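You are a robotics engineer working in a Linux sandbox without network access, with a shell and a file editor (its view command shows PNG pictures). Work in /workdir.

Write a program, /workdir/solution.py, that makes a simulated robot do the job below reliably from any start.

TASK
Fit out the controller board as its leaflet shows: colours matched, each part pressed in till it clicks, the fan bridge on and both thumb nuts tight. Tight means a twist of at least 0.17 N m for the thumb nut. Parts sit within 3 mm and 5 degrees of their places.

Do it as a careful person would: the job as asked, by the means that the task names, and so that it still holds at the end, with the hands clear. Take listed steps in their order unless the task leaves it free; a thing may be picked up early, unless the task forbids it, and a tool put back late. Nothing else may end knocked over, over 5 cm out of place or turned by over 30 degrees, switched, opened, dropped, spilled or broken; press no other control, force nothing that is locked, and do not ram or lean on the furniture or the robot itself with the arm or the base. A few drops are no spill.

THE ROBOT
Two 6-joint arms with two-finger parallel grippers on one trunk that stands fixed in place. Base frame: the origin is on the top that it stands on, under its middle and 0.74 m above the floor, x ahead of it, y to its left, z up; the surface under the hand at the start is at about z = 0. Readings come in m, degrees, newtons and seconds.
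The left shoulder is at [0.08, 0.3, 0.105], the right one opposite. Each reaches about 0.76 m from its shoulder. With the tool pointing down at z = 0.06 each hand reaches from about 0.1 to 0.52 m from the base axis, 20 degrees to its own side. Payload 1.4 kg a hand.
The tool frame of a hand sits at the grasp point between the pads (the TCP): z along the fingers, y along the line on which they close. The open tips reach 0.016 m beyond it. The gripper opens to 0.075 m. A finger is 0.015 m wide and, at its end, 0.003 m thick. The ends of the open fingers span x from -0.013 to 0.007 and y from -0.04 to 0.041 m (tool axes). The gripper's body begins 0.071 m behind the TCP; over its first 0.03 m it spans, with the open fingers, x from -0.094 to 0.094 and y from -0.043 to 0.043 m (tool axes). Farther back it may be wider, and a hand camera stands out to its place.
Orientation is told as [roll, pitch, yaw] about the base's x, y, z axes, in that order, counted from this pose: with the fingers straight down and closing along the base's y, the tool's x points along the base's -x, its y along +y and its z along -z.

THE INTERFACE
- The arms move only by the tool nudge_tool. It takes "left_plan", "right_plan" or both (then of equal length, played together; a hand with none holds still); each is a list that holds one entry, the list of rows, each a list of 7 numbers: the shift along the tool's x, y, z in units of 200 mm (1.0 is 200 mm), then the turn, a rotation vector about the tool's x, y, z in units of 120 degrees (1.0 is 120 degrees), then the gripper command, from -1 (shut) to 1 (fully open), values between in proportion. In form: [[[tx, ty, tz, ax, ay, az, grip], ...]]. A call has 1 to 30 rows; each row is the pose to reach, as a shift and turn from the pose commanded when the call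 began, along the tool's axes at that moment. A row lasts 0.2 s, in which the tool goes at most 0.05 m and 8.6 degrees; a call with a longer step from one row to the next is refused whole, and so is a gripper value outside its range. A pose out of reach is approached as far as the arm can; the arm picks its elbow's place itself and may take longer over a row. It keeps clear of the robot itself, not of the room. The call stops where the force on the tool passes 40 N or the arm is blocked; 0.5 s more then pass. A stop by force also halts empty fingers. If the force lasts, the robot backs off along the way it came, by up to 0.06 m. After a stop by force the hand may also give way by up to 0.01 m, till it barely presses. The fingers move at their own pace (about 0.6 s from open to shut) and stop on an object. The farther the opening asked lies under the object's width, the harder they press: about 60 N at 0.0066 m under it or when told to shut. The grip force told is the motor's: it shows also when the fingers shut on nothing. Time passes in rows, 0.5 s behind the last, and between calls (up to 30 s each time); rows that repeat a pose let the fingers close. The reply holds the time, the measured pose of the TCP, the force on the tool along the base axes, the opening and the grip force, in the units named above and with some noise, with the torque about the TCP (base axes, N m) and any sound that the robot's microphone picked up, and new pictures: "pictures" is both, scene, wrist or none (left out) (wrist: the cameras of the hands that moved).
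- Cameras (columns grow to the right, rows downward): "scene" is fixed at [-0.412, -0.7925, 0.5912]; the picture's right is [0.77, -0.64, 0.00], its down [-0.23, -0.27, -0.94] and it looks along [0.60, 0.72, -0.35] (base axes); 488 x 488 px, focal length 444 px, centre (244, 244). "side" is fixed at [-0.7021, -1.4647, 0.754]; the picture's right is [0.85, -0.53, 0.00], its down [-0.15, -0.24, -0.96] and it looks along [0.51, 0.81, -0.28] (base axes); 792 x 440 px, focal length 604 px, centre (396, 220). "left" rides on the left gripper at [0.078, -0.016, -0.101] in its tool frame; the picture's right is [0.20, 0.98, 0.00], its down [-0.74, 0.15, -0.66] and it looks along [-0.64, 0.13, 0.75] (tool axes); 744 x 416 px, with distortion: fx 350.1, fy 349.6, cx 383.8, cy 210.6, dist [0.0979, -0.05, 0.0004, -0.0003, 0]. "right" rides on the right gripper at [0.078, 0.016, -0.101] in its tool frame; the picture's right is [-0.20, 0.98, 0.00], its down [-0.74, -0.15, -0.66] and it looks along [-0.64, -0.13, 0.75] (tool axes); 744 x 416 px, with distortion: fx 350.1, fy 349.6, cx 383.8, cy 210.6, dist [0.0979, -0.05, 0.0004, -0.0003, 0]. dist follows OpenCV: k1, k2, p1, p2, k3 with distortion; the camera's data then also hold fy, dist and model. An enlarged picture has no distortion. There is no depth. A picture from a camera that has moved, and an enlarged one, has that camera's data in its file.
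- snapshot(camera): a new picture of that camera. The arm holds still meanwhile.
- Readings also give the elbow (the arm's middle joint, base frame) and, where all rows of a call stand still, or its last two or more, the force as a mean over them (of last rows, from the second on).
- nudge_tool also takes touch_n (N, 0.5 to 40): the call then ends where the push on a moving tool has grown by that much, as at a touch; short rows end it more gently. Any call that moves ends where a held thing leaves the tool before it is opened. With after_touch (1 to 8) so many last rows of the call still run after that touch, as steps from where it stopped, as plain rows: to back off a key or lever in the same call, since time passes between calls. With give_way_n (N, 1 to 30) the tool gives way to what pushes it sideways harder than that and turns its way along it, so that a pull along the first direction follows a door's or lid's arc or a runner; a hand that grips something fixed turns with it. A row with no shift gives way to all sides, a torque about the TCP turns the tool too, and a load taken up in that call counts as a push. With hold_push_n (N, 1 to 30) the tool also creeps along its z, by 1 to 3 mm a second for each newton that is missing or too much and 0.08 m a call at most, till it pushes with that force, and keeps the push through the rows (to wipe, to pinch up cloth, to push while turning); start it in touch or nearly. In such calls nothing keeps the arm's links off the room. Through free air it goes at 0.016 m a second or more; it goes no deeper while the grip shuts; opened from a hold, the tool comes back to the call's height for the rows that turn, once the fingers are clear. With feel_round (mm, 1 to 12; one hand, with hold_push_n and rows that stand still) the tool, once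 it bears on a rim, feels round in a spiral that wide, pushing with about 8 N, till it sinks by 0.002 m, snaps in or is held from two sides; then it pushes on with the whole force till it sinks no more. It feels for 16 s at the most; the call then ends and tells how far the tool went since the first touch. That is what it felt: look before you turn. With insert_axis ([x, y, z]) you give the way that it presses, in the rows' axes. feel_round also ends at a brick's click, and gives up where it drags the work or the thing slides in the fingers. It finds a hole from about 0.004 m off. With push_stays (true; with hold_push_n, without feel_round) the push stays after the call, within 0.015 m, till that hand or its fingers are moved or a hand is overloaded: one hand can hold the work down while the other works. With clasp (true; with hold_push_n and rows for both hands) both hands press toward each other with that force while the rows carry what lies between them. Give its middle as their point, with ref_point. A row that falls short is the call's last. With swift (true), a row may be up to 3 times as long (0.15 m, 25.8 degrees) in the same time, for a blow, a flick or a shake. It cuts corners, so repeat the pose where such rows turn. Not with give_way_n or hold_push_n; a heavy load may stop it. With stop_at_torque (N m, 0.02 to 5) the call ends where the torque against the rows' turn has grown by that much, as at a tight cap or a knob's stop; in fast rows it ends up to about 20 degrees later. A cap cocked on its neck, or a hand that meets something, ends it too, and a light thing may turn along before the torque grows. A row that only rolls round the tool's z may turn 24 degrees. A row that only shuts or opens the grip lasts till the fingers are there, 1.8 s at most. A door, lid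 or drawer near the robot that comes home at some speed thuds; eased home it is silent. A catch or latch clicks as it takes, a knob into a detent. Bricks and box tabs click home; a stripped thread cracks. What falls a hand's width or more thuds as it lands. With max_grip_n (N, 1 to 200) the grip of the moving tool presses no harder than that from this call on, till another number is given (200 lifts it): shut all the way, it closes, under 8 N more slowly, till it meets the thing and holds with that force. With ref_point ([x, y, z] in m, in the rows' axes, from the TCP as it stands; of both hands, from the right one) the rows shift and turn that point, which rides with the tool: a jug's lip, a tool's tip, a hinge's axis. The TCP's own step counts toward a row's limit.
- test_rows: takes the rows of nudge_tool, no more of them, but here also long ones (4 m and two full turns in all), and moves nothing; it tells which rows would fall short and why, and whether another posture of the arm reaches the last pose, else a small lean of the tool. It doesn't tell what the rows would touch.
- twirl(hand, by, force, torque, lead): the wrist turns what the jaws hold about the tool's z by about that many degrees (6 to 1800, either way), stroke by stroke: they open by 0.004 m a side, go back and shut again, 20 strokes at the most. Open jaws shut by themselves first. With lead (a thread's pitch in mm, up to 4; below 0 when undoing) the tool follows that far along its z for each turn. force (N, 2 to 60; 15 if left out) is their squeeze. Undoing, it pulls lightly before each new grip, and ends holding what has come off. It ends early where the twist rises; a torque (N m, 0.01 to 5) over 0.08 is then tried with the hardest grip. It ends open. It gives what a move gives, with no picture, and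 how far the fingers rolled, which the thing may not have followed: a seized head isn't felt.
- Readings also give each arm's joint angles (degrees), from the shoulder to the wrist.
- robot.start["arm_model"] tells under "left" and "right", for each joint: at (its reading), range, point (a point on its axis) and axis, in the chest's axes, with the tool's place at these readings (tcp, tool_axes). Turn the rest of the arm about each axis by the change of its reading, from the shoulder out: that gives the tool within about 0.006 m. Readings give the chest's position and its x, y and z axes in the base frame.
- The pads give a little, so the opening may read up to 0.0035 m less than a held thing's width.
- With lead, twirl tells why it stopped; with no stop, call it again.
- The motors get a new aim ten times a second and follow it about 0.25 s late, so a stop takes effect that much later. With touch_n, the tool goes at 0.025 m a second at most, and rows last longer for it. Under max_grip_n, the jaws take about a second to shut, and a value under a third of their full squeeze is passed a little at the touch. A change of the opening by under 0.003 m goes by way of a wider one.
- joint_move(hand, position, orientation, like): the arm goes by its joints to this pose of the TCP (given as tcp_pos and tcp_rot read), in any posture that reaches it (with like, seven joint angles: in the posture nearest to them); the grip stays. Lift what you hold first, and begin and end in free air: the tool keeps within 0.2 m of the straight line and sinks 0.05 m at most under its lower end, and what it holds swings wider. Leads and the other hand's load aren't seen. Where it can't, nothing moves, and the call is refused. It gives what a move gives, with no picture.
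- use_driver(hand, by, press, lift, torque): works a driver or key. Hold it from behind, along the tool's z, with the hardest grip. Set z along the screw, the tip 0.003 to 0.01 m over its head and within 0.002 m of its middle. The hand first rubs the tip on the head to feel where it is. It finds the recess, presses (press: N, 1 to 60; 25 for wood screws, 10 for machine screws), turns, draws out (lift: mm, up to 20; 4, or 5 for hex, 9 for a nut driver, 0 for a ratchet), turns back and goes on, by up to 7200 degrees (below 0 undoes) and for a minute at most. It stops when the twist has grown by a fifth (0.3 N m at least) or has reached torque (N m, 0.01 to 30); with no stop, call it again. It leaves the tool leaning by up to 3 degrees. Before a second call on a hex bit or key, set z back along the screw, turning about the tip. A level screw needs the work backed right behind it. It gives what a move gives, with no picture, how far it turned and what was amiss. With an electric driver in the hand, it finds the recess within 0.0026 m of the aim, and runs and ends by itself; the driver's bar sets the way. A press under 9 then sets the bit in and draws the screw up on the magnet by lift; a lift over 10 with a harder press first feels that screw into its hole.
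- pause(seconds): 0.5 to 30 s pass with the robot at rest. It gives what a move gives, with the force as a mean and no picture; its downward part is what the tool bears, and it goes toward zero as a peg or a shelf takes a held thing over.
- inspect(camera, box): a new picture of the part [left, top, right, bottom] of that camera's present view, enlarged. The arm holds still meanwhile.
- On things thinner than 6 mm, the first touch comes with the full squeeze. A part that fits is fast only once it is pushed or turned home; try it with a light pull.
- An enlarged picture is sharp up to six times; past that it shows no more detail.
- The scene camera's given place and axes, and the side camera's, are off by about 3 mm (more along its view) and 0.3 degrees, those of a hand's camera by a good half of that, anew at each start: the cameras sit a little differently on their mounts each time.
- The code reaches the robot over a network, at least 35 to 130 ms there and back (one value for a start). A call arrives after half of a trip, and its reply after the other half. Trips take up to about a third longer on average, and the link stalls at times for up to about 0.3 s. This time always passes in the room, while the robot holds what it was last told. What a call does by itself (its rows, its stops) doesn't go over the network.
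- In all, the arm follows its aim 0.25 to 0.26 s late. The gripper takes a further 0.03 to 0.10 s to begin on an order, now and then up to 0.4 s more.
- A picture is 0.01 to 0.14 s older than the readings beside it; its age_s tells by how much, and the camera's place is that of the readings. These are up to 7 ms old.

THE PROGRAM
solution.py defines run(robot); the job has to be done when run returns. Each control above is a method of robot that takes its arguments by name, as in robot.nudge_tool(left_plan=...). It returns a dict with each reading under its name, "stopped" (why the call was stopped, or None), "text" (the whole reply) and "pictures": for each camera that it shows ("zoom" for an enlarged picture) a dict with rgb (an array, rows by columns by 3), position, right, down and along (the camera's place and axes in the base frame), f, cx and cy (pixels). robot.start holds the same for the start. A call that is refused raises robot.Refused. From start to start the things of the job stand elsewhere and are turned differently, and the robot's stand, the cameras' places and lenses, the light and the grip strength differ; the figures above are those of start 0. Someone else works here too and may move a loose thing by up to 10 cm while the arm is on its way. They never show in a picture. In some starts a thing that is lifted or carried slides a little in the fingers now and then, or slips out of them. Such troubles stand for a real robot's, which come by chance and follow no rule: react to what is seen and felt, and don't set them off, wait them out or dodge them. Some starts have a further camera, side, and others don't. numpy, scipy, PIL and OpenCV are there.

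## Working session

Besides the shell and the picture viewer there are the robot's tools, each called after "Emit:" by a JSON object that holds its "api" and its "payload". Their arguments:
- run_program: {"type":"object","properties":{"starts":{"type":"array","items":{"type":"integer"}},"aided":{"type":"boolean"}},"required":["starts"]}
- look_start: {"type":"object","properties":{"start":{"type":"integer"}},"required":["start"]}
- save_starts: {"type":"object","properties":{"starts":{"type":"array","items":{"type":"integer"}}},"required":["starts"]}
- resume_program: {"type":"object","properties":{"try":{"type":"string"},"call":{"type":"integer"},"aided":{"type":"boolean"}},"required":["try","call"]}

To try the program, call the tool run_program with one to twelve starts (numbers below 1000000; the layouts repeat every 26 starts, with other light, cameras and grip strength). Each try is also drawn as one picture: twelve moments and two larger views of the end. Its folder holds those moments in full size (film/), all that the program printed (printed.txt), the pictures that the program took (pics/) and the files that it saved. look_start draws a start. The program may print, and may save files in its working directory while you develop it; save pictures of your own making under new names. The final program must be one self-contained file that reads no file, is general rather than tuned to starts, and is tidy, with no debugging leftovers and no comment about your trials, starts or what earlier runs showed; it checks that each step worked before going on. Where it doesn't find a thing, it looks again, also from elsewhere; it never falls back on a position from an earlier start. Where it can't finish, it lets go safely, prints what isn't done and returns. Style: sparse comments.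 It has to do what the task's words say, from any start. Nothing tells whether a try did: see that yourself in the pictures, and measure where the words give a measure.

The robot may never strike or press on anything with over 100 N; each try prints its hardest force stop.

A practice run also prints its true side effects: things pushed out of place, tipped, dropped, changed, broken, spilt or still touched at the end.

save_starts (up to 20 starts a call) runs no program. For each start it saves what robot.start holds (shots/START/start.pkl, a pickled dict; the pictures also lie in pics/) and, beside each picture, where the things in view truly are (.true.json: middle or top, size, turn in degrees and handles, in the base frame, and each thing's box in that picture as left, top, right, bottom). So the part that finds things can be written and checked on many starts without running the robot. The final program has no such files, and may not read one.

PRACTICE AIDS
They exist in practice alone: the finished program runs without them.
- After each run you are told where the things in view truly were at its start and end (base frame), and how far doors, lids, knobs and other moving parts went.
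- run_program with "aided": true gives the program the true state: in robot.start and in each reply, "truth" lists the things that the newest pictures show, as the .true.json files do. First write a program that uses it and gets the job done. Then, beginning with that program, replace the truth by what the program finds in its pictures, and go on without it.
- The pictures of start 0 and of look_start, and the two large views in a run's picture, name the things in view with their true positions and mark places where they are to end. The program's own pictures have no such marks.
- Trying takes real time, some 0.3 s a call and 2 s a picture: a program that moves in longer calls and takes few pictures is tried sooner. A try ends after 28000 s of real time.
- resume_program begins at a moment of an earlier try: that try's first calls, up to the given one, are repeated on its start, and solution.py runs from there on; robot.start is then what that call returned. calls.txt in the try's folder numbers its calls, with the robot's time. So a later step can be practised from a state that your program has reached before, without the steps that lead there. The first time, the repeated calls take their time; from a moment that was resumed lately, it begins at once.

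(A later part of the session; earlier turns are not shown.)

View /workdir/runs/004_start0/film.png

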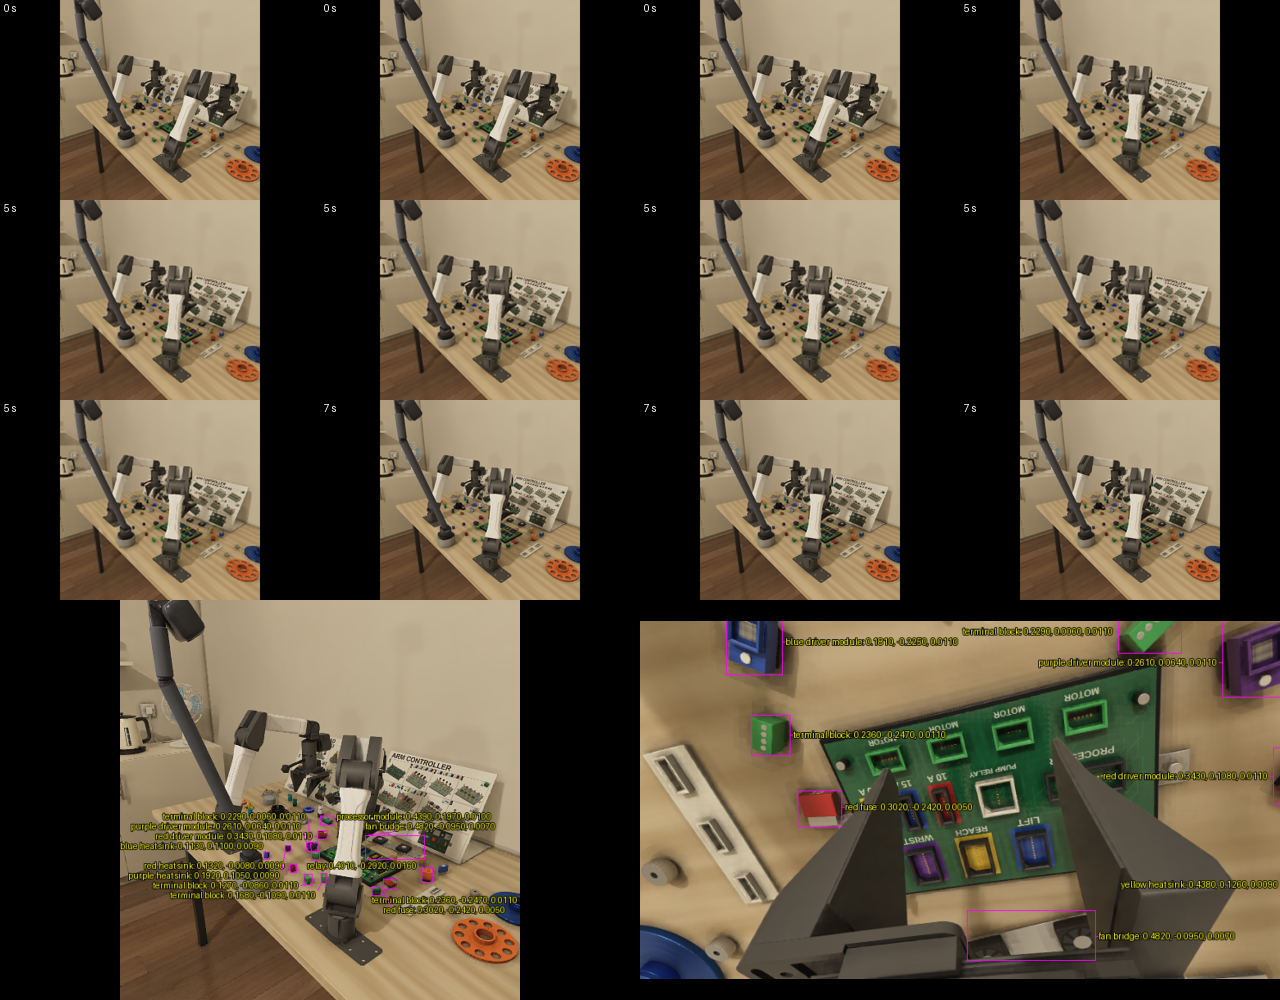

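```bash
cd /workdir; python3 -c "
import cv2,numpy as np
L=[cv2.imread(f'runs/004_start0/pics/00{i}_zoom.png')[::-1,::-1] for i in (6,5,4,3)]
print([l.shape for l in L])
h=min(l.shape[0] for l in L); w=min(l.shape[1] for l in L); L=[l[:h,:w] for l in L]
cv2.imwrite('v/a.png',np.vstack([np.hstack(L[:2]),np.hstack(L[2:])]))
"
```

```text
[(417, 744, 3), (417, 744, 3), (417, 744, 3), (417, 744, 3)]
```

View /workdir/v/a.png

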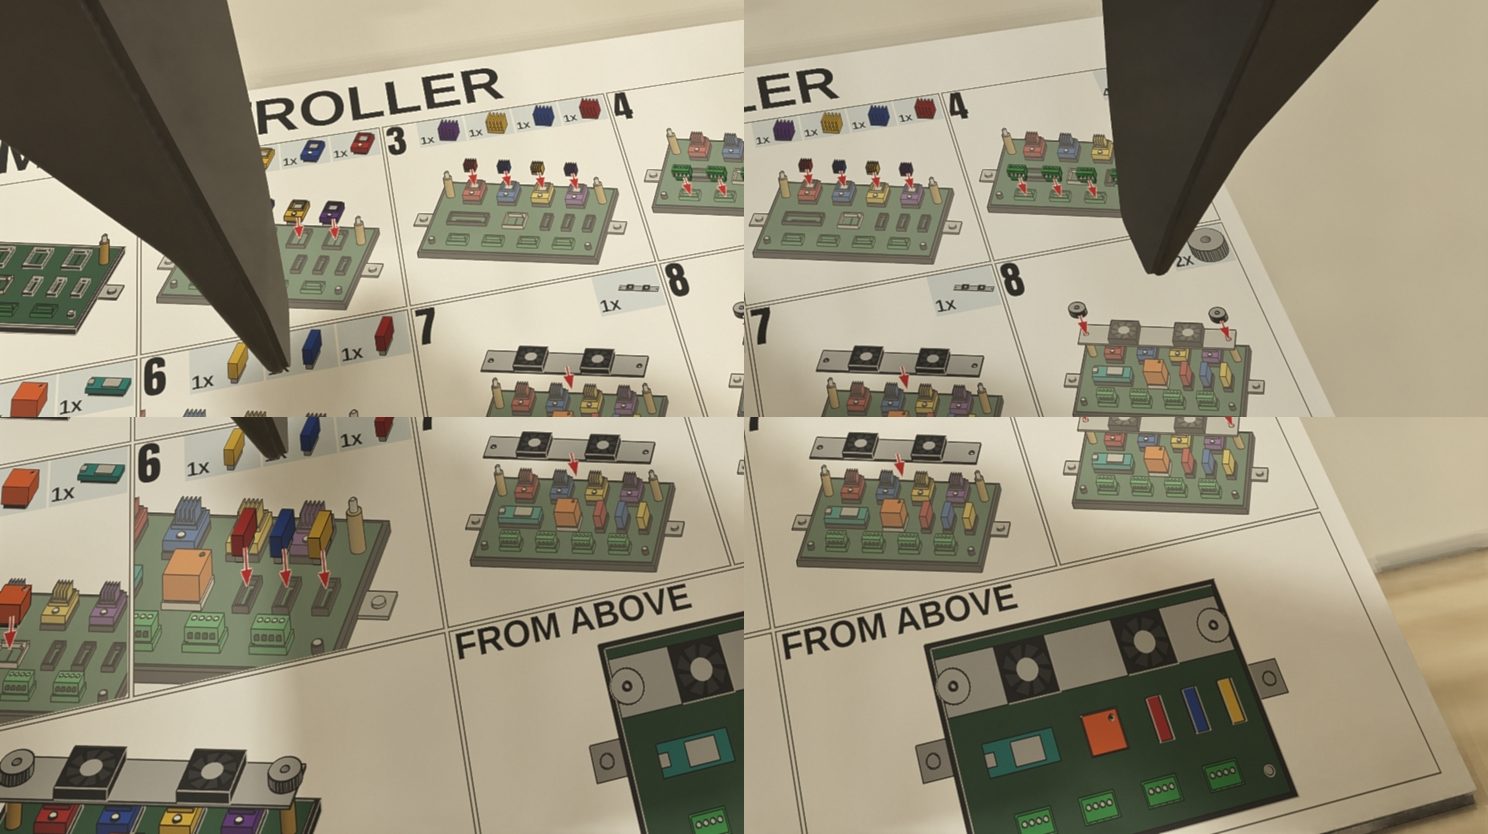

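View /workdir/runs/004_start0/pics/009_zoom.png

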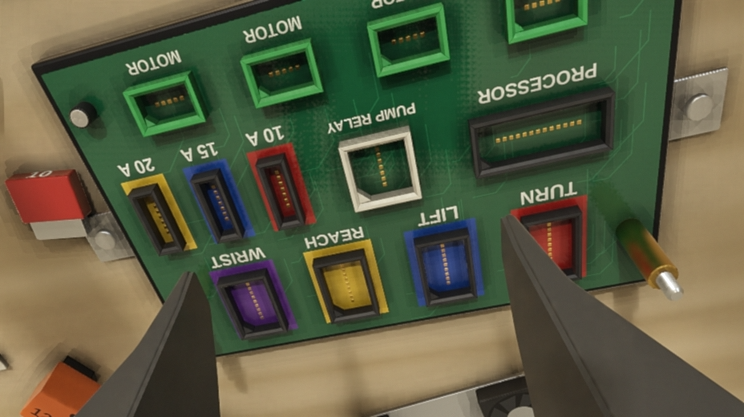

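```bash
cd /workdir
cat > ex.py <<'EOF'
import numpy as np, time, pickle
from scipy.spatial.transform import Rotation as Rot
R0=np.diag([-1.,1,-1])
def rpy(r): return Rot.from_euler('xyz',r,degrees=True).as_matrix()@R0
def rv(w): return Rot.from_rotvec(w).as_matrix()
class Kin:
    def __init__(s,start,h):
        m=start['arm_model'][h]; k=[0,1,3,4,5,6]; c=np.array(start['chest position'])
        s.q0=np.radians(np.array(m['at'])[k]); s.lim=np.radians(np.array(m['range'])[k])
        s.pt=np.array(m['point'])[k]+c; s.ax=np.array(m['axis'])[k]; s.ax/=np.linalg.norm(s.ax,axis=1)[:,None]
        s.p=np.array(m['tcp'])+c; u,_,v=np.linalg.svd(np.array(m['tool_axes']).T); s.R=u@v
    def fk(s,q,jac=False):
        R=np.eye(3); t=np.zeros(3); A=[];P=[]
        for i in range(6):
            A.append(R@s.ax[i]); P.append(R@s.pt[i]+t)
            Ri=rv(s.ax[i]*(q[i]-s.q0[i])); t=t+R@(s.pt[i]-Ri@s.pt[i]); R=R@Ri
        p=R@s.p+t
        if jac:
            A=np.array(A);P=np.array(P)
            return p,R@s.R,np.vstack([np.cross(A,p-P).T,A.T])
        return p,R@s.R
    def ik(s,p,R,q=None):
        q=s.q0.copy() if q is None else q.copy()
        for _ in range(60):
            pp,RR,J=s.fk(q,True); e=np.r_[p-pp,0.2*Rot.from_matrix(R@RR.T).as_rotvec()]; J[3:]*=0.2
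            if np.linalg.norm(e)<1e-5: break
            d=J.T@np.linalg.solve(J@J.T+1e-4*np.eye(6),e); d*=min(1,0.4/np.abs(d).max())
            q=np.clip(q+d,s.lim[:,0],s.lim[:,1])
        return q,np.linalg.norm(e)
class Ex:
    def __init__(s,robot):
        s.r=robot; s.o=robot.start; s.log=[]; s.g={'left':1,'right':1}
        s.cmd={h:(np.array([0.4,k*0.3,0.12]),R0.copy()) for h,k in (('left',1),('right',-1))}
    def go(s,h,p,r,g=None,pic='none',step=0.04,hold=1,**kw):
        if g is None: g=s.g[h]
        s.g[h]=g
        p0,Ra=s.cmd[h]; R=rpy(r) if len(np.shape(r))==1 else r; p=np.array(p,float)
        d=Ra.T@(p-p0); w=Rot.from_matrix(Ra.T@R).as_rotvec(degrees=True)
        n=int(max(1,np.ceil(np.linalg.norm(d)/step),np.ceil(np.linalg.norm(w)/8)))
        rows=[list(d*k/n/0.2)+list(w*k/n/120)+[g] for k in range(1,n+1)]
        rows+=[rows[-1]]*hold
        o=s.o=s.r.nudge_tool(**{h+'_plan':[rows]},pictures=pic,**kw)
        s.cmd[h]=(p,R)
        print('go',h,p.round(4),np.round(Rot.from_matrix(R@R0).as_euler('xyz',degrees=True),1),'->',o[h+'_tcp_pos'],o[h+'_tcp_rot'],o[h+'_joint angles'],o[h+'_ft_force'],o[h+'_finger_gap'],o['stopped'],[l for l in o['text'].split('\n') if not l.startswith(('left_','right_','chest','t:','right joints','left joints'))])
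        return o
    def proj(s,h,P):
        p=np.array(s.o[h+'_tcp_pos']); R=rpy(s.o[h+'_tcp_rot']); k=1 if h=='left' else -1
        c=p+R@[0.078,-0.016*k,-0.101]; A=np.array([[0.2*k,0.98,0],[-0.74,0.15*k,-0.66],[-0.64,0.13*k,0.75]])@R.T
        v=A@(np.array(P)-c); return 383.8+350*v[0]/v[2],210.6+350*v[1]/v[2]
    def zoom(s,h,P,z=4):
        u,v=s.proj(h,P); w=372/z; hh=208/z
        u=np.clip(u,w,744-w); v=np.clip(v,hh,416-hh)
        return s.r.inspect(camera=h,box=[int(u-w),int(v-hh),int(u+w),int(v+hh)])
EOF
python3 -c "
from ex import *
st=pickle.load(open('shots/0/start.pkl','rb'))
K=Kin(st,'right')
for q,p,r in [([40.6, -9.8, 109.0, 35.6, 120.9, 27.1],[0.3778, -0.1177, 0.1972],[0.1,-52.7,0.3]),([34.7, 22.9, 86.8, 83.1, 80.7, 33.6],[0.2661, -0.0953, 0.102],[0.5,15.8,0.2])]:
    pp,R=K.fk(np.radians(q)); print(pp-p, Rot.from_matrix(R@rpy(r).T).as_rotvec(degrees=True))
# reach by radial distance, height, lean
for z in (0.012,0.03,0.06,0.1,0.15,0.2):
  s=''
  for lean in (30,20,10,0,-10,-20,-30,-45):
    ok=[d for d in np.arange(0.0,0.75,0.01) if K.ik(np.array([0.06+d,-0.3,z]),rpy([0,lean,0]))[1]<1e-4]
    s+=f' {lean}:({min(ok):.2f},{max(ok):.2f})' if ok else f' {lean}:-'
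  print(z,s)
for s in range(28):
    st=pickle.load(open(f'shots/{s}/start.pkl','rb')); print(s,st['chest position'],st['chest axes'][0],st['left_tcp_pos'],st['right_tcp_pos'],st['right_tcp_rot'],st['arm_model']['right']['point'][0], st['pictures']['right']['f'],st['pictures']['right']['cx'],st['pictures']['left']['cy'],st['pictures']['right']['dist'][:2])
"

```

```text
[-6.45792444e-05  1.31340642e-04  3.88087658e-04] [ 0.00300765 -0.09432927  0.03009237]
[ 1.19650580e-04 -2.75724758e-05  2.53297487e-05] [ 0.01515242 -0.02704316 -0.07888875]
0.012  30:(0.00,0.30) 20:(0.00,0.36) 10:(0.00,0.41) 0:(0.00,0.46) -10:(0.00,0.51) -20:(0.02,0.55) -30:(0.06,0.60) -45:(0.13,0.66)
0.03  30:(0.00,0.28) 20:(0.00,0.34) 10:(0.00,0.40) 0:(0.00,0.46) -10:(0.00,0.50) -20:(0.02,0.54) -30:(0.05,0.59) -45:(0.12,0.65)
0.06  30:(0.00,0.24) 20:(0.00,0.31) 10:(0.00,0.38) 0:(0.01,0.44) -10:(0.02,0.49) -20:(0.02,0.53) -30:(0.03,0.58) -45:(0.11,0.65)
0.1  30:(0.06,0.14) 20:(0.04,0.25) 10:(0.04,0.33) 0:(0.04,0.41) -10:(0.04,0.47) -20:(0.04,0.52) -30:(0.04,0.56) -45:(0.07,0.63)
0.15  30:- 20:- 10:- 0:(0.11,0.34) -10:(0.08,0.43) -20:(0.07,0.49) -30:(0.05,0.53) -45:(0.04,0.61)
0.2  30:- 20:- 10:- 0:- -10:(0.16,0.34) -20:(0.11,0.44) -30:(0.08,0.50) -45:(0.05,0.58)
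0 [0.0001, 0.0, 0.1051] [1.0, 0.0, 0.0] [0.3936, 0.2956, 0.1163] [0.3973, -0.2957, 0.1208] [0.4, 1.6, 0.1] [0.06, -0.3, -0.0409] 350.1 383.8 210.6 [ 0.0979 -0.05  ]
1 [0.0, 0.0, 0.105] [1.0, 0.0, 0.0] [0.3975, 0.2958, 0.1096] [0.398, -0.2953, 0.1201] [0.4, 1.5, -0.1] [0.06, -0.3, -0.0409] 350.1 383.8 210.6 [ 0.0979 -0.05  ]
2 [-0.0, 0.0001, 0.1051] [1.0, 0.0, 0.0] [0.3976, 0.2956, 0.1145] [0.3984, -0.2967, 0.1202] [0.4, 1.4, 0.8] [0.06, -0.3, -0.0409] 350.1 383.8 210.6 [ 0.0979 -0.05  ]
3 [0.0, 0.0, 0.1051] [1.0, 0.0, 0.0] [0.3973, 0.296, 0.1149] [0.398, -0.2966, 0.1203] [0.3, 1.4, -0.1] [0.06, -0.3, -0.0409] 350.1 383.8 210.6 [ 0.0979 -0.05  ]
4 [-0.0001, -0.0001, 0.1051] [1.0, 0.0, 0.0] [0.3975, 0.2963, 0.1153] [0.3987, -0.296, 0.12] [0.3, 1.4, -0.1] [0.06, -0.3, -0.0409] 350.1 383.8 210.6 [ 0.0979 -0.05  ]
5 [-0.0, -0.0002, 0.1048] [1.0, 0.0, 0.0] [0.3971, 0.296, 0.1151] [0.3975, -0.2958, 0.1206] [0.3, 1.5, -0.1] [0.06, -0.3, -0.0409] 350.1 383.8 210.6 [ 0.0979 -0.05  ]
6 [0.0, 0.0001, 0.1049] [1.0, 0.0, 0.0] [0.3976, 0.2961, 0.1154] [0.3969, -0.2955, 0.1205] [0.5, 1.7, 0.0] [0.06, -0.3, -0.0409] 350.1 383.8 210.6 [ 0.0979 -0.05  ]
7 [0.0002, 0.0001, 0.1051] [1.0, 0.0, 0.0] [0.398, 0.2958, 0.1149] [0.3978, -0.2962, 0.1208] [0.3, 1.6, -0.1] [0.06, -0.3, -0.0409] 350.1 383.8 210.6 [ 0.0979 -0.05  ]
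8 [-0.0, 0.0001, 0.105] [1.0, 0.0, 0.0] [0.1879, 0.6278, 0.1056] [0.3955, -0.2958, 0.1231] [0.4, 2.1, -0.1] [0.06, -0.3, -0.0409] 350.1 383.8 210.6 [ 0.0979 -0.05  ]
9 [0.0, 0.0, 0.105] [1.0, 0.0, 0.0] [0.3977, 0.2961, 0.1233] [0.3964, -0.2963, 0.1241] [0.2, 1.8, -0.2] [0.06, -0.3, -0.0409] 350.1 383.8 210.6 [ 0.0979 -0.05  ]
10 [0.0001, 0.0, 0.1051] [1.0, 0.0, 0.0] [0.3963, 0.2959, 0.115] [0.3977, -0.2957, 0.1205] [0.3, 1.6, 0.0] [0.06, -0.3, -0.0409] 350.1 383.8 210.6 [ 0.0979 -0.05  ]
11 [0.0001, -0.0001, 0.1051] [1.0, 0.0, 0.0] [0.393, 0.2955, 0.1159] [0.397, -0.2959, 0.1212] [0.4, 1.7, 0.0] [0.06, -0.3, -0.0409] 350.1 383.8 210.6 [ 0.0979 -0.05  ]
12 [0.0, 0.0001, 0.1052] [1.0, 0.0, 0.0] [0.398, 0.2958, 0.118] [0.3968, -0.296, 0.1219] [0.2, 1.8, 0.0] [0.06, -0.3, -0.0409] 350.1 383.8 210.6 [ 0.0979 -0.05  ]
13 [0.0001, -0.0001, 0.105] [1.0, 0.0, 0.0] [0.3934, 0.296, 0.1157] [0.3984, -0.2963, 0.1203] [0.3, 1.3, -0.2] [0.06, -0.3, -0.0409] 350.1 383.8 210.6 [ 0.0979 -0.05  ]
14 [0.0, 0.0, 0.1052] [1.0, 0.0, 0.0] [0.1888, 0.6286, 0.1156] [0.3967, -0.2959, 0.1209] [0.3, 1.8, -0.2] [0.06, -0.3, -0.0409] 350.1 383.8 210.6 [ 0.0979 -0.05  ]
15 [-0.0001, -0.0, 0.105] [1.0, 0.0, 0.0] [0.3959, 0.2959, 0.1156] [0.3978, -0.2957, 0.1206] [0.3, 1.5, 0.0] [0.06, -0.3, -0.0409] 350.1 383.8 210.6 [ 0.0979 -0.05  ]
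16 [-0.0001, -0.0, 0.105] [1.0, 0.0, 0.0] [0.1888, 0.6278, 0.1155] [0.396, -0.2961, 0.1235] [0.3, 1.5, -0.1] [0.06, -0.3, -0.0409] 350.1 383.8 210.6 [ 0.0979 -0.05  ]
17 [-0.0, 0.0, 0.1049] [1.0, 0.0, 0.0] [0.3974, 0.2954, 0.1049] [0.398, -0.2956, 0.1202] [0.4, 1.5, -0.2] [0.06, -0.3, -0.0409] 350.1 383.8 210.6 [ 0.0979 -0.05  ]
18 [0.0001, -0.0001, 0.1051] [1.0, 0.0, 0.0] [0.3988, 0.296, 0.1147] [0.3978, -0.2957, 0.1205] [0.4, 1.5, 0.0] [0.06, -0.3, -0.0409] 350.1 383.8 210.6 [ 0.0979 -0.05  ]
19 [0.0, 0.0002, 0.1051] [1.0, 0.0, 0.0] [0.3975, 0.2957, 0.115] [0.3968, -0.2957, 0.1206] [0.4, 1.8, -0.1] [0.06, -0.3, -0.0409] 350.1 383.8 210.6 [ 0.0979 -0.05  ]
20 [-0.0, 0.0002, 0.1051] [1.0, 0.0, 0.0] [0.3944, 0.2959, 0.1157] [0.3976, -0.2961, 0.1207] [0.3, 1.6, -0.2] [0.06, -0.3, -0.0409] 350.1 383.8 210.6 [ 0.0979 -0.05  ]
21 [-0.0001, -0.0, 0.1051] [1.0, 0.0, 0.0] [0.3961, 0.2961, 0.1116] [0.3987, -0.2967, 0.1195] [0.2, 1.4, -0.2] [0.06, -0.3, -0.0409] 350.1 383.8 210.6 [ 0.0979 -0.05  ]
22 [-0.0, 0.0, 0.1051] [1.0, 0.0, 0.0] [0.3971, 0.2956, 0.1132] [0.3983, -0.2962, 0.12] [0.3, 1.4, -0.2] [0.06, -0.3, -0.0409] 350.1 383.8 210.6 [ 0.0979 -0.05  ]
23 [-0.0, -0.0001, 0.1049] [1.0, 0.0, 0.0] [0.3965, 0.2959, 0.1156] [0.3973, -0.2958, 0.1207] [0.4, 1.5, -0.1] [0.06, -0.3, -0.0409] 350.1 383.8 210.6 [ 0.0979 -0.05  ]
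24 [-0.0001, -0.0001, 0.1051] [1.0, 0.0, 0.0] [0.3974, 0.2962, 0.1241] [0.3967, -0.2957, 0.1252] [0.5, 1.5, -0.1] [0.06, -0.3, -0.0409] 350.1 383.8 210.6 [ 0.0979 -0.05  ]
25 [0.0002, 0.0, 0.1051] [1.0, 0.0, 0.0] [0.3963, 0.2963, 0.1099] [0.4007, -0.2953, 0.1323] [0.4, -1.5, -0.2] [0.06, -0.3, -0.0409] 350.1 383.8 210.6 [ 0.0979 -0.05  ]
26 [0.0001, -0.0001, 0.1049] [1.0, 0.0, 0.0] [0.3935, 0.2955, 0.1166] [0.3975, -0.2956, 0.1208] [0.4, 1.6, 0.1] [0.06, -0.3, -0.0409] 350.1 383.8 210.6 [ 0.0979 -0.05  ]
27 [0.0001, 0.0002, 0.1049] [1.0, 0.0, 0.0] [0.3973, 0.296, 0.1098] [0.398, -0.2953, 0.1202] [0.4, 1.5, -0.1] [0.06, -0.3, -0.0409] 350.1 383.8 210.6 [ 0.0979 -0.05  ]
```

```bash
cd /workdir; cat > truth.py <<'EOF'
import json,glob,numpy as np
def things(s):
    out=[]
    for ss in range(s%26,200,26):
      for f in glob.glob(f'/workdir/shots/{ss}/pics/*.true.json'):
        for t in json.load(open(f))['things']:
            if not any(t['name']==u['name'] and np.linalg.norm(np.subtract(t['centre'],u['centre']))<0.008 for u in out): out.append(t)
    return out
EOF
python3 -c "
from truth import *
import cv2
S=600
tiles=[]
names=set()
for s in range(26):
    T=things(s); im=np.full((270,400,3),255,np.uint8)
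    px=lambda x,y:(int(200-y*330),int(250-x*330))
    for k in (1,-1): cv2.circle(im,px(0.06,0.3*k),int(0.46*330),(200,200,200)); cv2.circle(im,px(0.06,0.3*k),12,(0,0,0))
    d=[]
    for t in T:
        names.add((t['name'],tuple(t['size'])))
        c={'red':(0,0,255),'blu':(255,0,0),'yel':(0,200,200),'pur':(200,0,150),'ter':(0,180,0),'pro':(150,150,0),'rel':(0,120,255)}.get(t['name'][:3],(100,100,100))
        x,y,_=t['centre']; a=np.radians(t['yaw']); w,h=t['size'][:2]
        P=[px(x+np.cos(a)*u*w/2-np.sin(a)*v*h/2,y+np.sin(a)*u*w/2+np.cos(a)*v*h/2) for u,v in ((1,1),(1,-1),(-1,-1),(-1,1))]
        cv2.fillPoly(im,[np.array(P)],c)
        d.append(min(np.hypot(x-0.06,y-0.3),np.hypot(x-0.06,y+0.3)))
    cv2.putText(im,str(s),(5,20),0,0.7,(0,0,0),2); tiles.append(im)
    print(s,len(T),'maxd %.3f mind %.3f'%(max(d),min(d)),[(t['name'],t['tilt']) for t in T if t['tilt']>3],[(t['centre'][:2],t['yaw']) for t in T if 'fan' in t['name']])
tiles+= [tiles[0]*0]*4
cv2.imwrite('v/a.png',np.vstack([np.hstack(tiles[i:i+5]) for i in range(0,30,5)]))
print(sorted(names))
"

```

```text
0 17 maxd 0.469 mind 0.142 [('red fuse', 93)] [([0.482, -0.095], -80.0)]
1 17 maxd 0.555 mind 0.094 [] [([0.428, -0.075], -88.0)]
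2 16 maxd 0.489 mind 0.179 [] [([0.466, -0.027], -89.0)]
3 16 maxd 0.510 mind 0.106 [] [([0.432, -0.077], -97.0)]
4 16 maxd 0.538 mind 0.165 [] [([0.439, -0.07], -88.0)]
5 16 maxd 0.523 mind 0.098 [] [([0.473, 0.132], -75.0)]
6 16 maxd 0.468 mind 0.080 [] [([0.443, -0.145], -88.0)]
7 16 maxd 0.520 mind 0.105 [] [([0.448, 0.1], -90.0)]
8 16 maxd 0.516 mind 0.117 [] [([0.442, 0.295], -93.0)]
9 16 maxd 0.510 mind 0.082 [] [([0.435, -0.221], -83.0)]
10 16 maxd 0.501 mind 0.193 [] [([0.424, -0.088], -87.0)]
11 16 maxd 0.485 mind 0.178 [] [([0.453, 0.075], -86.0)]
12 16 maxd 0.535 mind 0.100 [] [([0.464, -0.044], -89.0)]
13 16 maxd 0.456 mind 0.158 [] [([0.461, 0.232], 88.0)]
14 16 maxd 0.510 mind 0.070 [] [([0.192, 0.227], -82.0)]
15 16 maxd 0.467 mind 0.130 [('processor module', 9)] [([0.447, 0.134], -92.0)]
16 16 maxd 0.551 mind 0.109 [] [([0.446, 0.309], -88.0)]
17 16 maxd 0.508 mind 0.143 [] [([0.44, -0.089], -100.0)]
18 16 maxd 0.535 mind 0.164 [] [([0.179, 0.129], 71.0)]
19 16 maxd 0.465 mind 0.081 [] [([0.46, -0.106], -93.0)]
20 16 maxd 0.465 mind 0.123 [] [([0.452, -0.053], -92.0)]
21 16 maxd 0.552 mind 0.100 [] [([0.448, 0.2], -90.0)]
22 16 maxd 0.569 mind 0.154 [] [([0.448, 0.3], -90.0)]
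23 16 maxd 0.525 mind 0.194 [] [([0.172, 0.142], -160.0)]
24 16 maxd 0.515 mind 0.168 [] [([0.459, -0.146], -88.0)]
25 16 maxd 0.406 mind 0.164 [] [([0.375, -0.057], -93.0)]
[('blue driver module', (0.023, 0.033, 0.022)), ('blue fuse', (0.009, 0.029, 0.029)), ('blue heat sink', (0.014, 0.014, 0.017)), ('fan bridge', (0.222, 0.04, 0.014)), ('processor module', (0.052, 0.022, 0.02)), ('purple driver module', (0.023, 0.033, 0.022)), ('purple heat sink', (0.014, 0.014, 0.017)), ('red driver module', (0.023, 0.033, 0.022)), ('red fuse', (0.009, 0.029, 0.029)), ('red heat sink', (0.014, 0.014, 0.017)), ('relay', (0.026, 0.026, 0.032)), ('terminal block', (0.023, 0.014, 0.021)), ('yellow driver module', (0.023, 0.033, 0.022)), ('yellow fuse', (0.009, 0.029, 0.029)), ('yellow heat sink', (0.014, 0.014, 0.017))]
```

View /workdir/v/a.png

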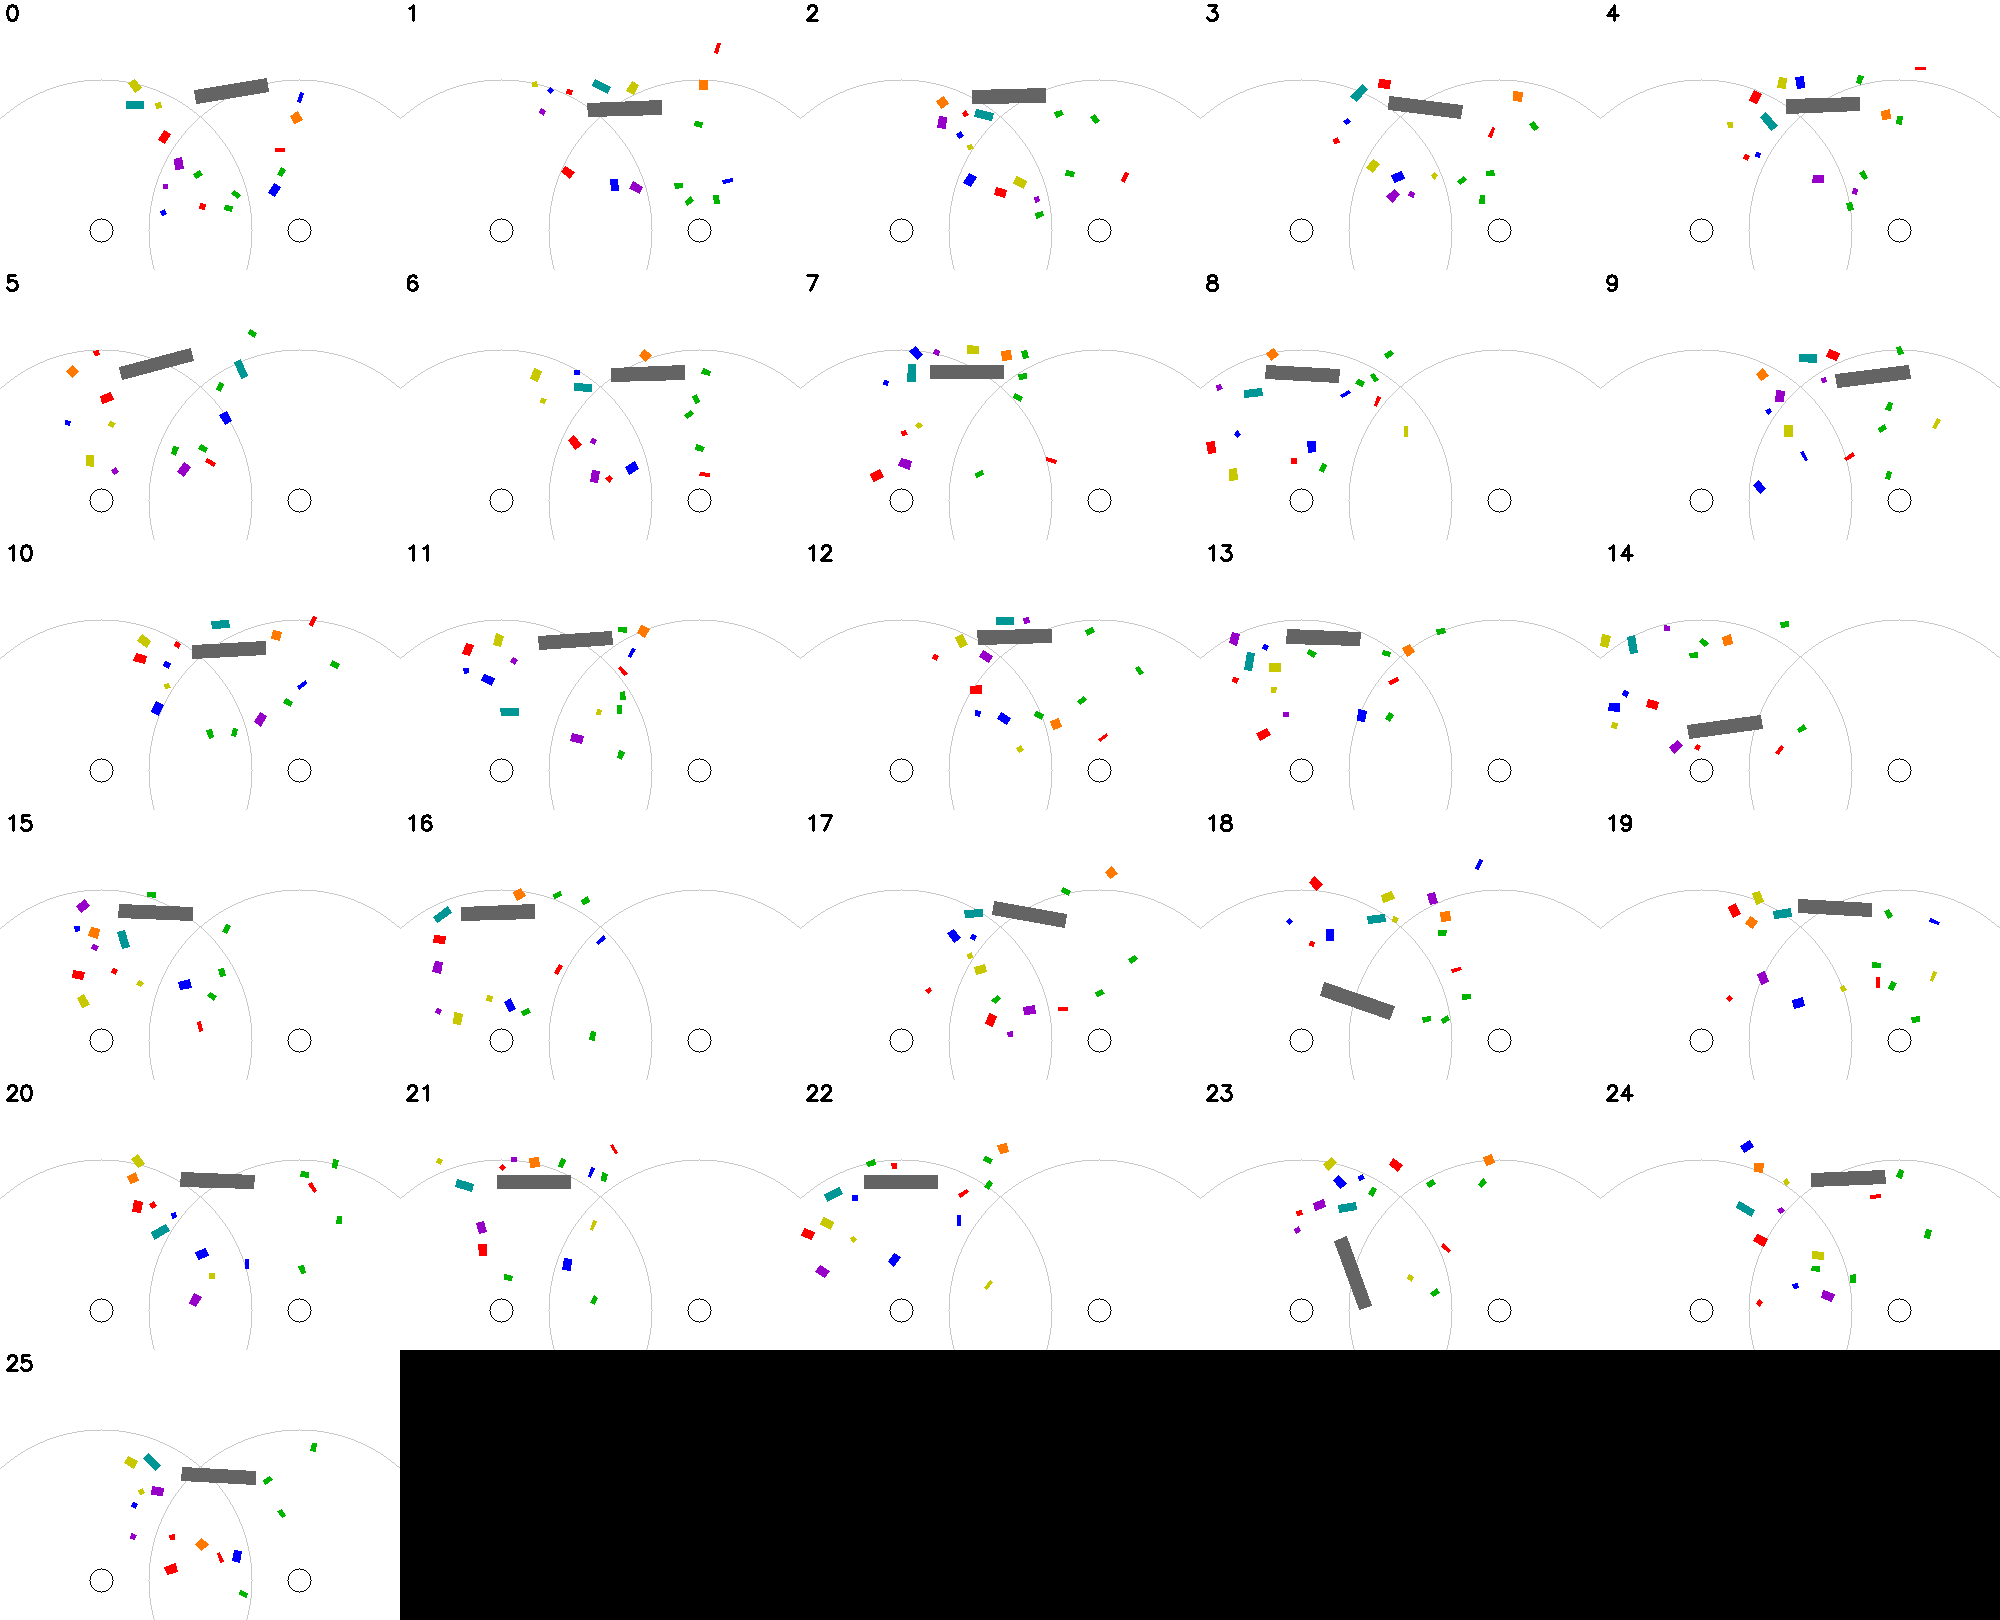

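```bash
cd /workdir
cat > solution.py <<'EOF'
import sys; sys.path.insert(0,'/workdir')
from ex import *
def run(robot):
    E=Ex(robot)
    def look(h,P,yaw,pitch,back=0.05,z=6):
        R=Rot.from_euler('z',yaw,degrees=True).as_matrix()@rpy([0,pitch,0])
        k=1 if h=='left' else -1
        p=np.array(P)+R@(np.array([0.078,-0.016*k,-0.101])*back/0.128)
        E.go(h,p,R); E.zoom(h,P,z)
    for h,P in (('right',[0.401,-0.292,0.016]),('right',[0.302,-0.242,0.005]),('right',[0.236,-0.247,0.011]),('right',[0.181,-0.225,0.011])):
        for yaw,pitch in ((0,-25),(80,-20),(-60,10)):
            look(h,P,yaw,pitch,0.075,5)
    E.go('right',[0.3,-0.3,0.12],[0,0,0])
    for P in ([0.462,-0.305,0.015],[0.45,-0.41,0.005],[0.33,-0.35,0.005]):
        for yaw,pitch in ((0,-25),(50,-10)):
            look('right',P,yaw,pitch,0.075,4)
    E.go('right',[0.3,-0.3,0.12],[0,0,0])
    for h,P in (('left',[0.439,0.197,0.01]),('left',[0.438,0.126,0.009]),('left',[0.343,0.108,0.011]),('left',[0.192,0.105,0.009])):
        for yaw,pitch in ((0,-25),(-80,-20),(-30,10 if P[0]<0.4 else -5)):
            look(h,P,yaw,pitch,0.075,5)
EOF
cat > mont.py <<'EOF'
import sys,glob,cv2,numpy as np
def mont(files,cols=3,scale=1.0,crop=None,flip=True,out='/workdir/v/a.png'):
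    L=[]
    for f in files:
        a=cv2.imread(f) if isinstance(f,str) else f
        if flip: a=a[::-1,::-1]
        if crop: a=a[:, (a.shape[1]-crop)//2:(a.shape[1]+crop)//2]
        a=cv2.resize(a,None,fx=scale,fy=scale,interpolation=cv2.INTER_AREA)
        if isinstance(f,str): cv2.putText(a,f.split('/')[-1][:-4],(3,14),0,0.45,(255,255,255),1)
        L.append(a)
    h=max(l.shape[0] for l in L); w=max(l.shape[1] for l in L)
    L=[np.pad(l,((0,h-l.shape[0]),(0,w-l.shape[1]),(0,0))) for l in L]
    L+=[L[0]*0]*(-len(L)%cols)
    cv2.imwrite(out,np.vstack([np.hstack(L[i:i+cols]) for i in range(0,len(L),cols)]))
EOF
```

```text
(no output)
```

Emit:
{"api": "run_program", "payload": {"starts": [0]}}

```text
start 0: the program ran to its end; ended at 83 s after 62 calls; force stops 0; side effects: none; picture: runs/005_start0/film.png
truly, at the start (base frame, m): fan bridge middle [0.482, -0.095, 0.007], turned -80.0 degrees; red driver module middle [0.343, 0.108, 0.011], turned 56.0 degrees; red heat sink middle [0.132, -0.008, 0.009], turned 78.0 degrees; blue driver module middle [0.181, -0.225, 0.011], turned 56.0 degrees; blue heat sink middle [0.113, 0.11, 0.009], turned -151.0 degrees; yellow driver module middle [0.498, 0.196, 0.011], turned 128.0 degrees; yellow heat sink middle [0.438, 0.126, 0.009], turned 13.0 degrees; purple driver module middle [0.261, 0.064, 0.011], turned 99.0 degrees; purple heat sink middle [0.192, 0.105, 0.009], turned 91.0 degrees; terminal block middle [0.127, -0.086, 0.011], turned -100.0 degrees; terminal block middle [0.229, 0.006, 0.011], turned 126.0 degrees; terminal block middle [0.168, -0.109, 0.011], turned -132.0 degrees; terminal block middle [0.236, -0.247, 0.011], turned -32.0 degrees; processor module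 middle [0.439, 0.197, 0.01], turned 89.0 degrees; relay middle [0.401, -0.292, 0.016], turned 31.0 degrees; red fuse middle [0.302, -0.242, 0.005], turned 179.0 degrees
truly, at the end (base frame, m): fan bridge middle [0.482, -0.095, 0.007], turned -80.0 degrees; red driver module middle [0.343, 0.108, 0.011], turned 56.0 degrees; red heat sink middle [0.132, -0.008, 0.009], turned 78.0 degrees; blue driver module middle [0.178, -0.228, 0.011], turned 56.0 degrees; blue heat sink middle [0.113, 0.11, 0.009], turned -151.0 degrees; yellow driver module middle [0.498, 0.196, 0.011], turned 128.0 degrees; yellow heat sink middle [0.438, 0.126, 0.009], turned 13.0 degrees; purple driver module middle [0.261, 0.064, 0.011], turned 99.0 degrees; purple heat sink middle [0.192, 0.105, 0.009], turned 91.0 degrees; terminal block middle [0.127, -0.086, 0.011], turned -100.0 degrees; terminal block middle [0.229, 0.006, 0.011], turned 126.0 degrees; terminal block middle [0.168, -0.109, 0.011], turned -132.0 degrees; terminal block middle [0.236, -0.247, 0.011], turned -32.0 degrees; processor module middle [0.439, 0.197, 0.01], turned 89.0 degrees; relay middle [0.401, -0.292, 0.016], turned 31.0 degrees; red fuse middle [0.302, -0.242, 0.005], turned 179.0 degrees
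-10.  50.] -> [0.2781, -0.3686, 0.1042] [-30.5, -21.5, 42.2] [-5.2, -38.0, 0.0, 141.7, 40.1, 96.3, -43.5] [-1.2, 1.0, -2.0] 0.0752 None []
go right [ 0.3  -0.3   0.12] [0. 0. 0.] -> [0.2872, -0.2745, 0.1574] [-8.8, -30.0, -13.8] [17.6, -21.5, 0.0, 116.2, 63.5, 112.8, 29.4] [-1.8, -2.4, -3.0] 0.0752 None []
go left [0.3726 0.1876 0.0443] [  0. -25.   0.] -> [0.3636, 0.181, 0.04] [-0.3, -22.6, 0.0] [22.8, 4.6, 0.0, 119.8, 34.5, 98.3, 21.2] [2.3, -1.1, 0.7] 0.0748 None []
go left [0.4188 0.2576 0.05  ] [ -0. -20. -80.] -> [0.41, 0.2523, 0.0464] [-1.7, -19.9, -79.2] [5.1, 18.6, 0.0, 99.8, 57.7, 70.4, -73.7] [-1.3, -0.8, -0.2] 0.0748 None []
go left [0.3904 0.2142 0.065 ] [ -0.  -5. -30.] -> [0.3816, 0.2112, 0.061] [-1.4, -4.0, -30.2] [16.1, 20.8, 0.0, 93.9, 61.8, 87.7, -14.1] [-5.8, 1.3, -1.7] 0.0748 None []
go left [0.3716 0.1166 0.0433] [  0. -25.   0.] -> [0.3625, 0.1137, 0.0401] [-0.5, -22.6, 0.1] [33.5, 11.5, 0.0, 111.6, 37.5, 101.9, 31.4] [4.9, -1.6, -0.3] 0.0748 None []
go left [0.4178 0.1866 0.049 ] [ -0. -20. -80.] -> [0.407, 0.1812, 0.0464] [-1.7, -20.0, -79.0] [16.4, 19.7, 0.0, 98.4, 54.0, 71.5, -61.7] [-2.3, -0.3, -0.9] 0.0748 None []
go left [0.3894 0.1432 0.064 ] [ -0.  -5. -30.] -> [0.3824, 0.1395, 0.0629] [-1.4, -4.0, -30.0] [26.2, 26.5, 0.0, 85.4, 64.2, 88.3, -3.8] [-0.6, 1.0, -0.7] 0.0748 None []
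go left [0.2766 0.0986 0.0453] [  0. -25.   0.] -> [0.2687, 0.0923, 0.049] [-0.5, -22.7, -0.1] [48.1, -0.7, 0.0, 122.6, 42.0, 106.3, 45.5] [2.4, -2.4, 0.4] 0.0748 None []
go left [0.3228 0.1686 0.051 ] [ -0. -20. -80.] -> [0.3117, 0.165, 0.0496] [-1.6, -20.1, -79.3] [25.0, 1.1, 0.0, 120.0, 48.1, 72.8, -52.9] [-2.4, 1.4, -1.0] 0.0748 None []
go left [0.3082 0.1172 0.0772] [  0.  10. -30.] -> [0.301, 0.1141, 0.0785] [-1.5, 11.1, -30.4] [35.6, 27.7, 0.0, 83.6, 79.7, 87.5, 5.0] [-2.6, 2.5, -0.3] 0.0748 None []
go left [0.1256 0.0956 0.0433] [  0. -25.   0.] -> [0.1183, 0.089, 0.0514] [-1.0, -23.1, 0.3] [80.8, -12.8, 0.0, 132.0, 56.0, 112.6, 79.9] [0.7, 0.3, -0.3] 0.0748 None []
go left [0.1718 0.1656 0.049 ] [ -0. -20. -80.] -> [0.1483, 0.1368, 0.0536] [-0.7, -20.8, -52.3] [61.9, -28.7, 0.0, 142.2, 45.9, 92.7, 9.0] [-0.8, -1.7, 0.4] 0.0748 None ["left hand out of reach, approached as far as the arm can: row 8 (row 8: the arm would meet the robot's body; short by 0.005 m and 5.0 degrees)"]
go left [0.1572 0.1142 0.0752] [  0.  10. -30.] -> [0.1567, 0.0869, 0.079] [-0.9, 9.9, -3.4] [51.8, 3.3, 0.0, 114.1, 68.4, 82.0, 48.1] [-2.2, 1.0, -1.1] 0.0748 None []
```

```bash
cd /workdir; grep -n reach runs/005_start0/printed.txt | cut -c1-330 | head -5; python3 -c "
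from mont import *
F=sorted(glob.glob('runs/005_start0/pics/*zoom.png'))
mont(F[:12],3,0.85)
mont(F[18:],3,0.85,out='v/b.png')
"
```

```text
5:go right [ 0.2818 -0.3026  0.045 ] [  0. -20.  80.] -> [0.2346, -0.2361, 0.0433] [0.2, -22.9, 9.5] [21.4, -30.2, 0.0, 145.7, 42.1, 94.4, 11.0] [-0.5, 1.7, -0.2] 0.0752 None ["right hand out of reach, approached as far as the arm can: row 2 (row 2: the arm would meet the robot's body; short by 0.006 m and 5.0 degrees)"]
6:go right [ 0.2928 -0.2072  0.0712] [ -0.  10. -60.] -> [0.3144, -0.218, 0.0691] [7.5, 8.9, -110.0] [6.6, -14.6, 0.0, 132.7, 51.1, 85.5, 117.7] [-1.2, 0.5, -1.4] 0.0752 None ['right hand out of reach, approached as far as the arm can: row 16 (row 16: joint 6 at its end (1 is at the shoulder); short by 0.003 m and 4.0 degrees)']
8:go right [ 0.2158 -0.3076  0.051 ] [  0. -20.  80.] -> [0.197, -0.2094, 0.036] [-6.1, -25.7, 19.1] [43.8, -35.8, 0.0, 150.1, 44.6, 106.1, 23.1] [-0.1, 4.0, 0.7] 0.0752 None ["right hand out of reach, approached as far as the arm can: row 10 (row 10: the arm would meet the robot's body; short by 0.005 m and 5.0 degrees)"]
9:go right [ 0.2268 -0.2122  0.0772] [ -0.  10. -60.] -> [0.2652, -0.1832, 0.0619] [13.8, 2.8, -94.8] [23.0, -24.3, 0.0, 140.0, 50.7, 94.0, 117.7] [-1.2, 1.4, -0.4] 0.0752 None ['right hand out of reach, approached as far as the arm can: row 15 (row 15: joint 6 at its end (1 is at the shoulder); short by 0.003 m and 4.0 degrees)
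11:go right [ 0.1608 -0.2856  0.051 ] [  0. -20.  80.] -> [0.1924, -0.157, 0.024] [-9.6, -36.3, 14.9] [66.9, -24.1, 0.0, 149.4, 38.7, 124.3, 50.2] [-0.1, 3.9, 3.0] 0.0752 None ["right hand out of reach, approached as far as the arm can: row 8 (row 8: the arm would meet the robot's body; short by 0.01 m and 10.0 degrees)"]
```

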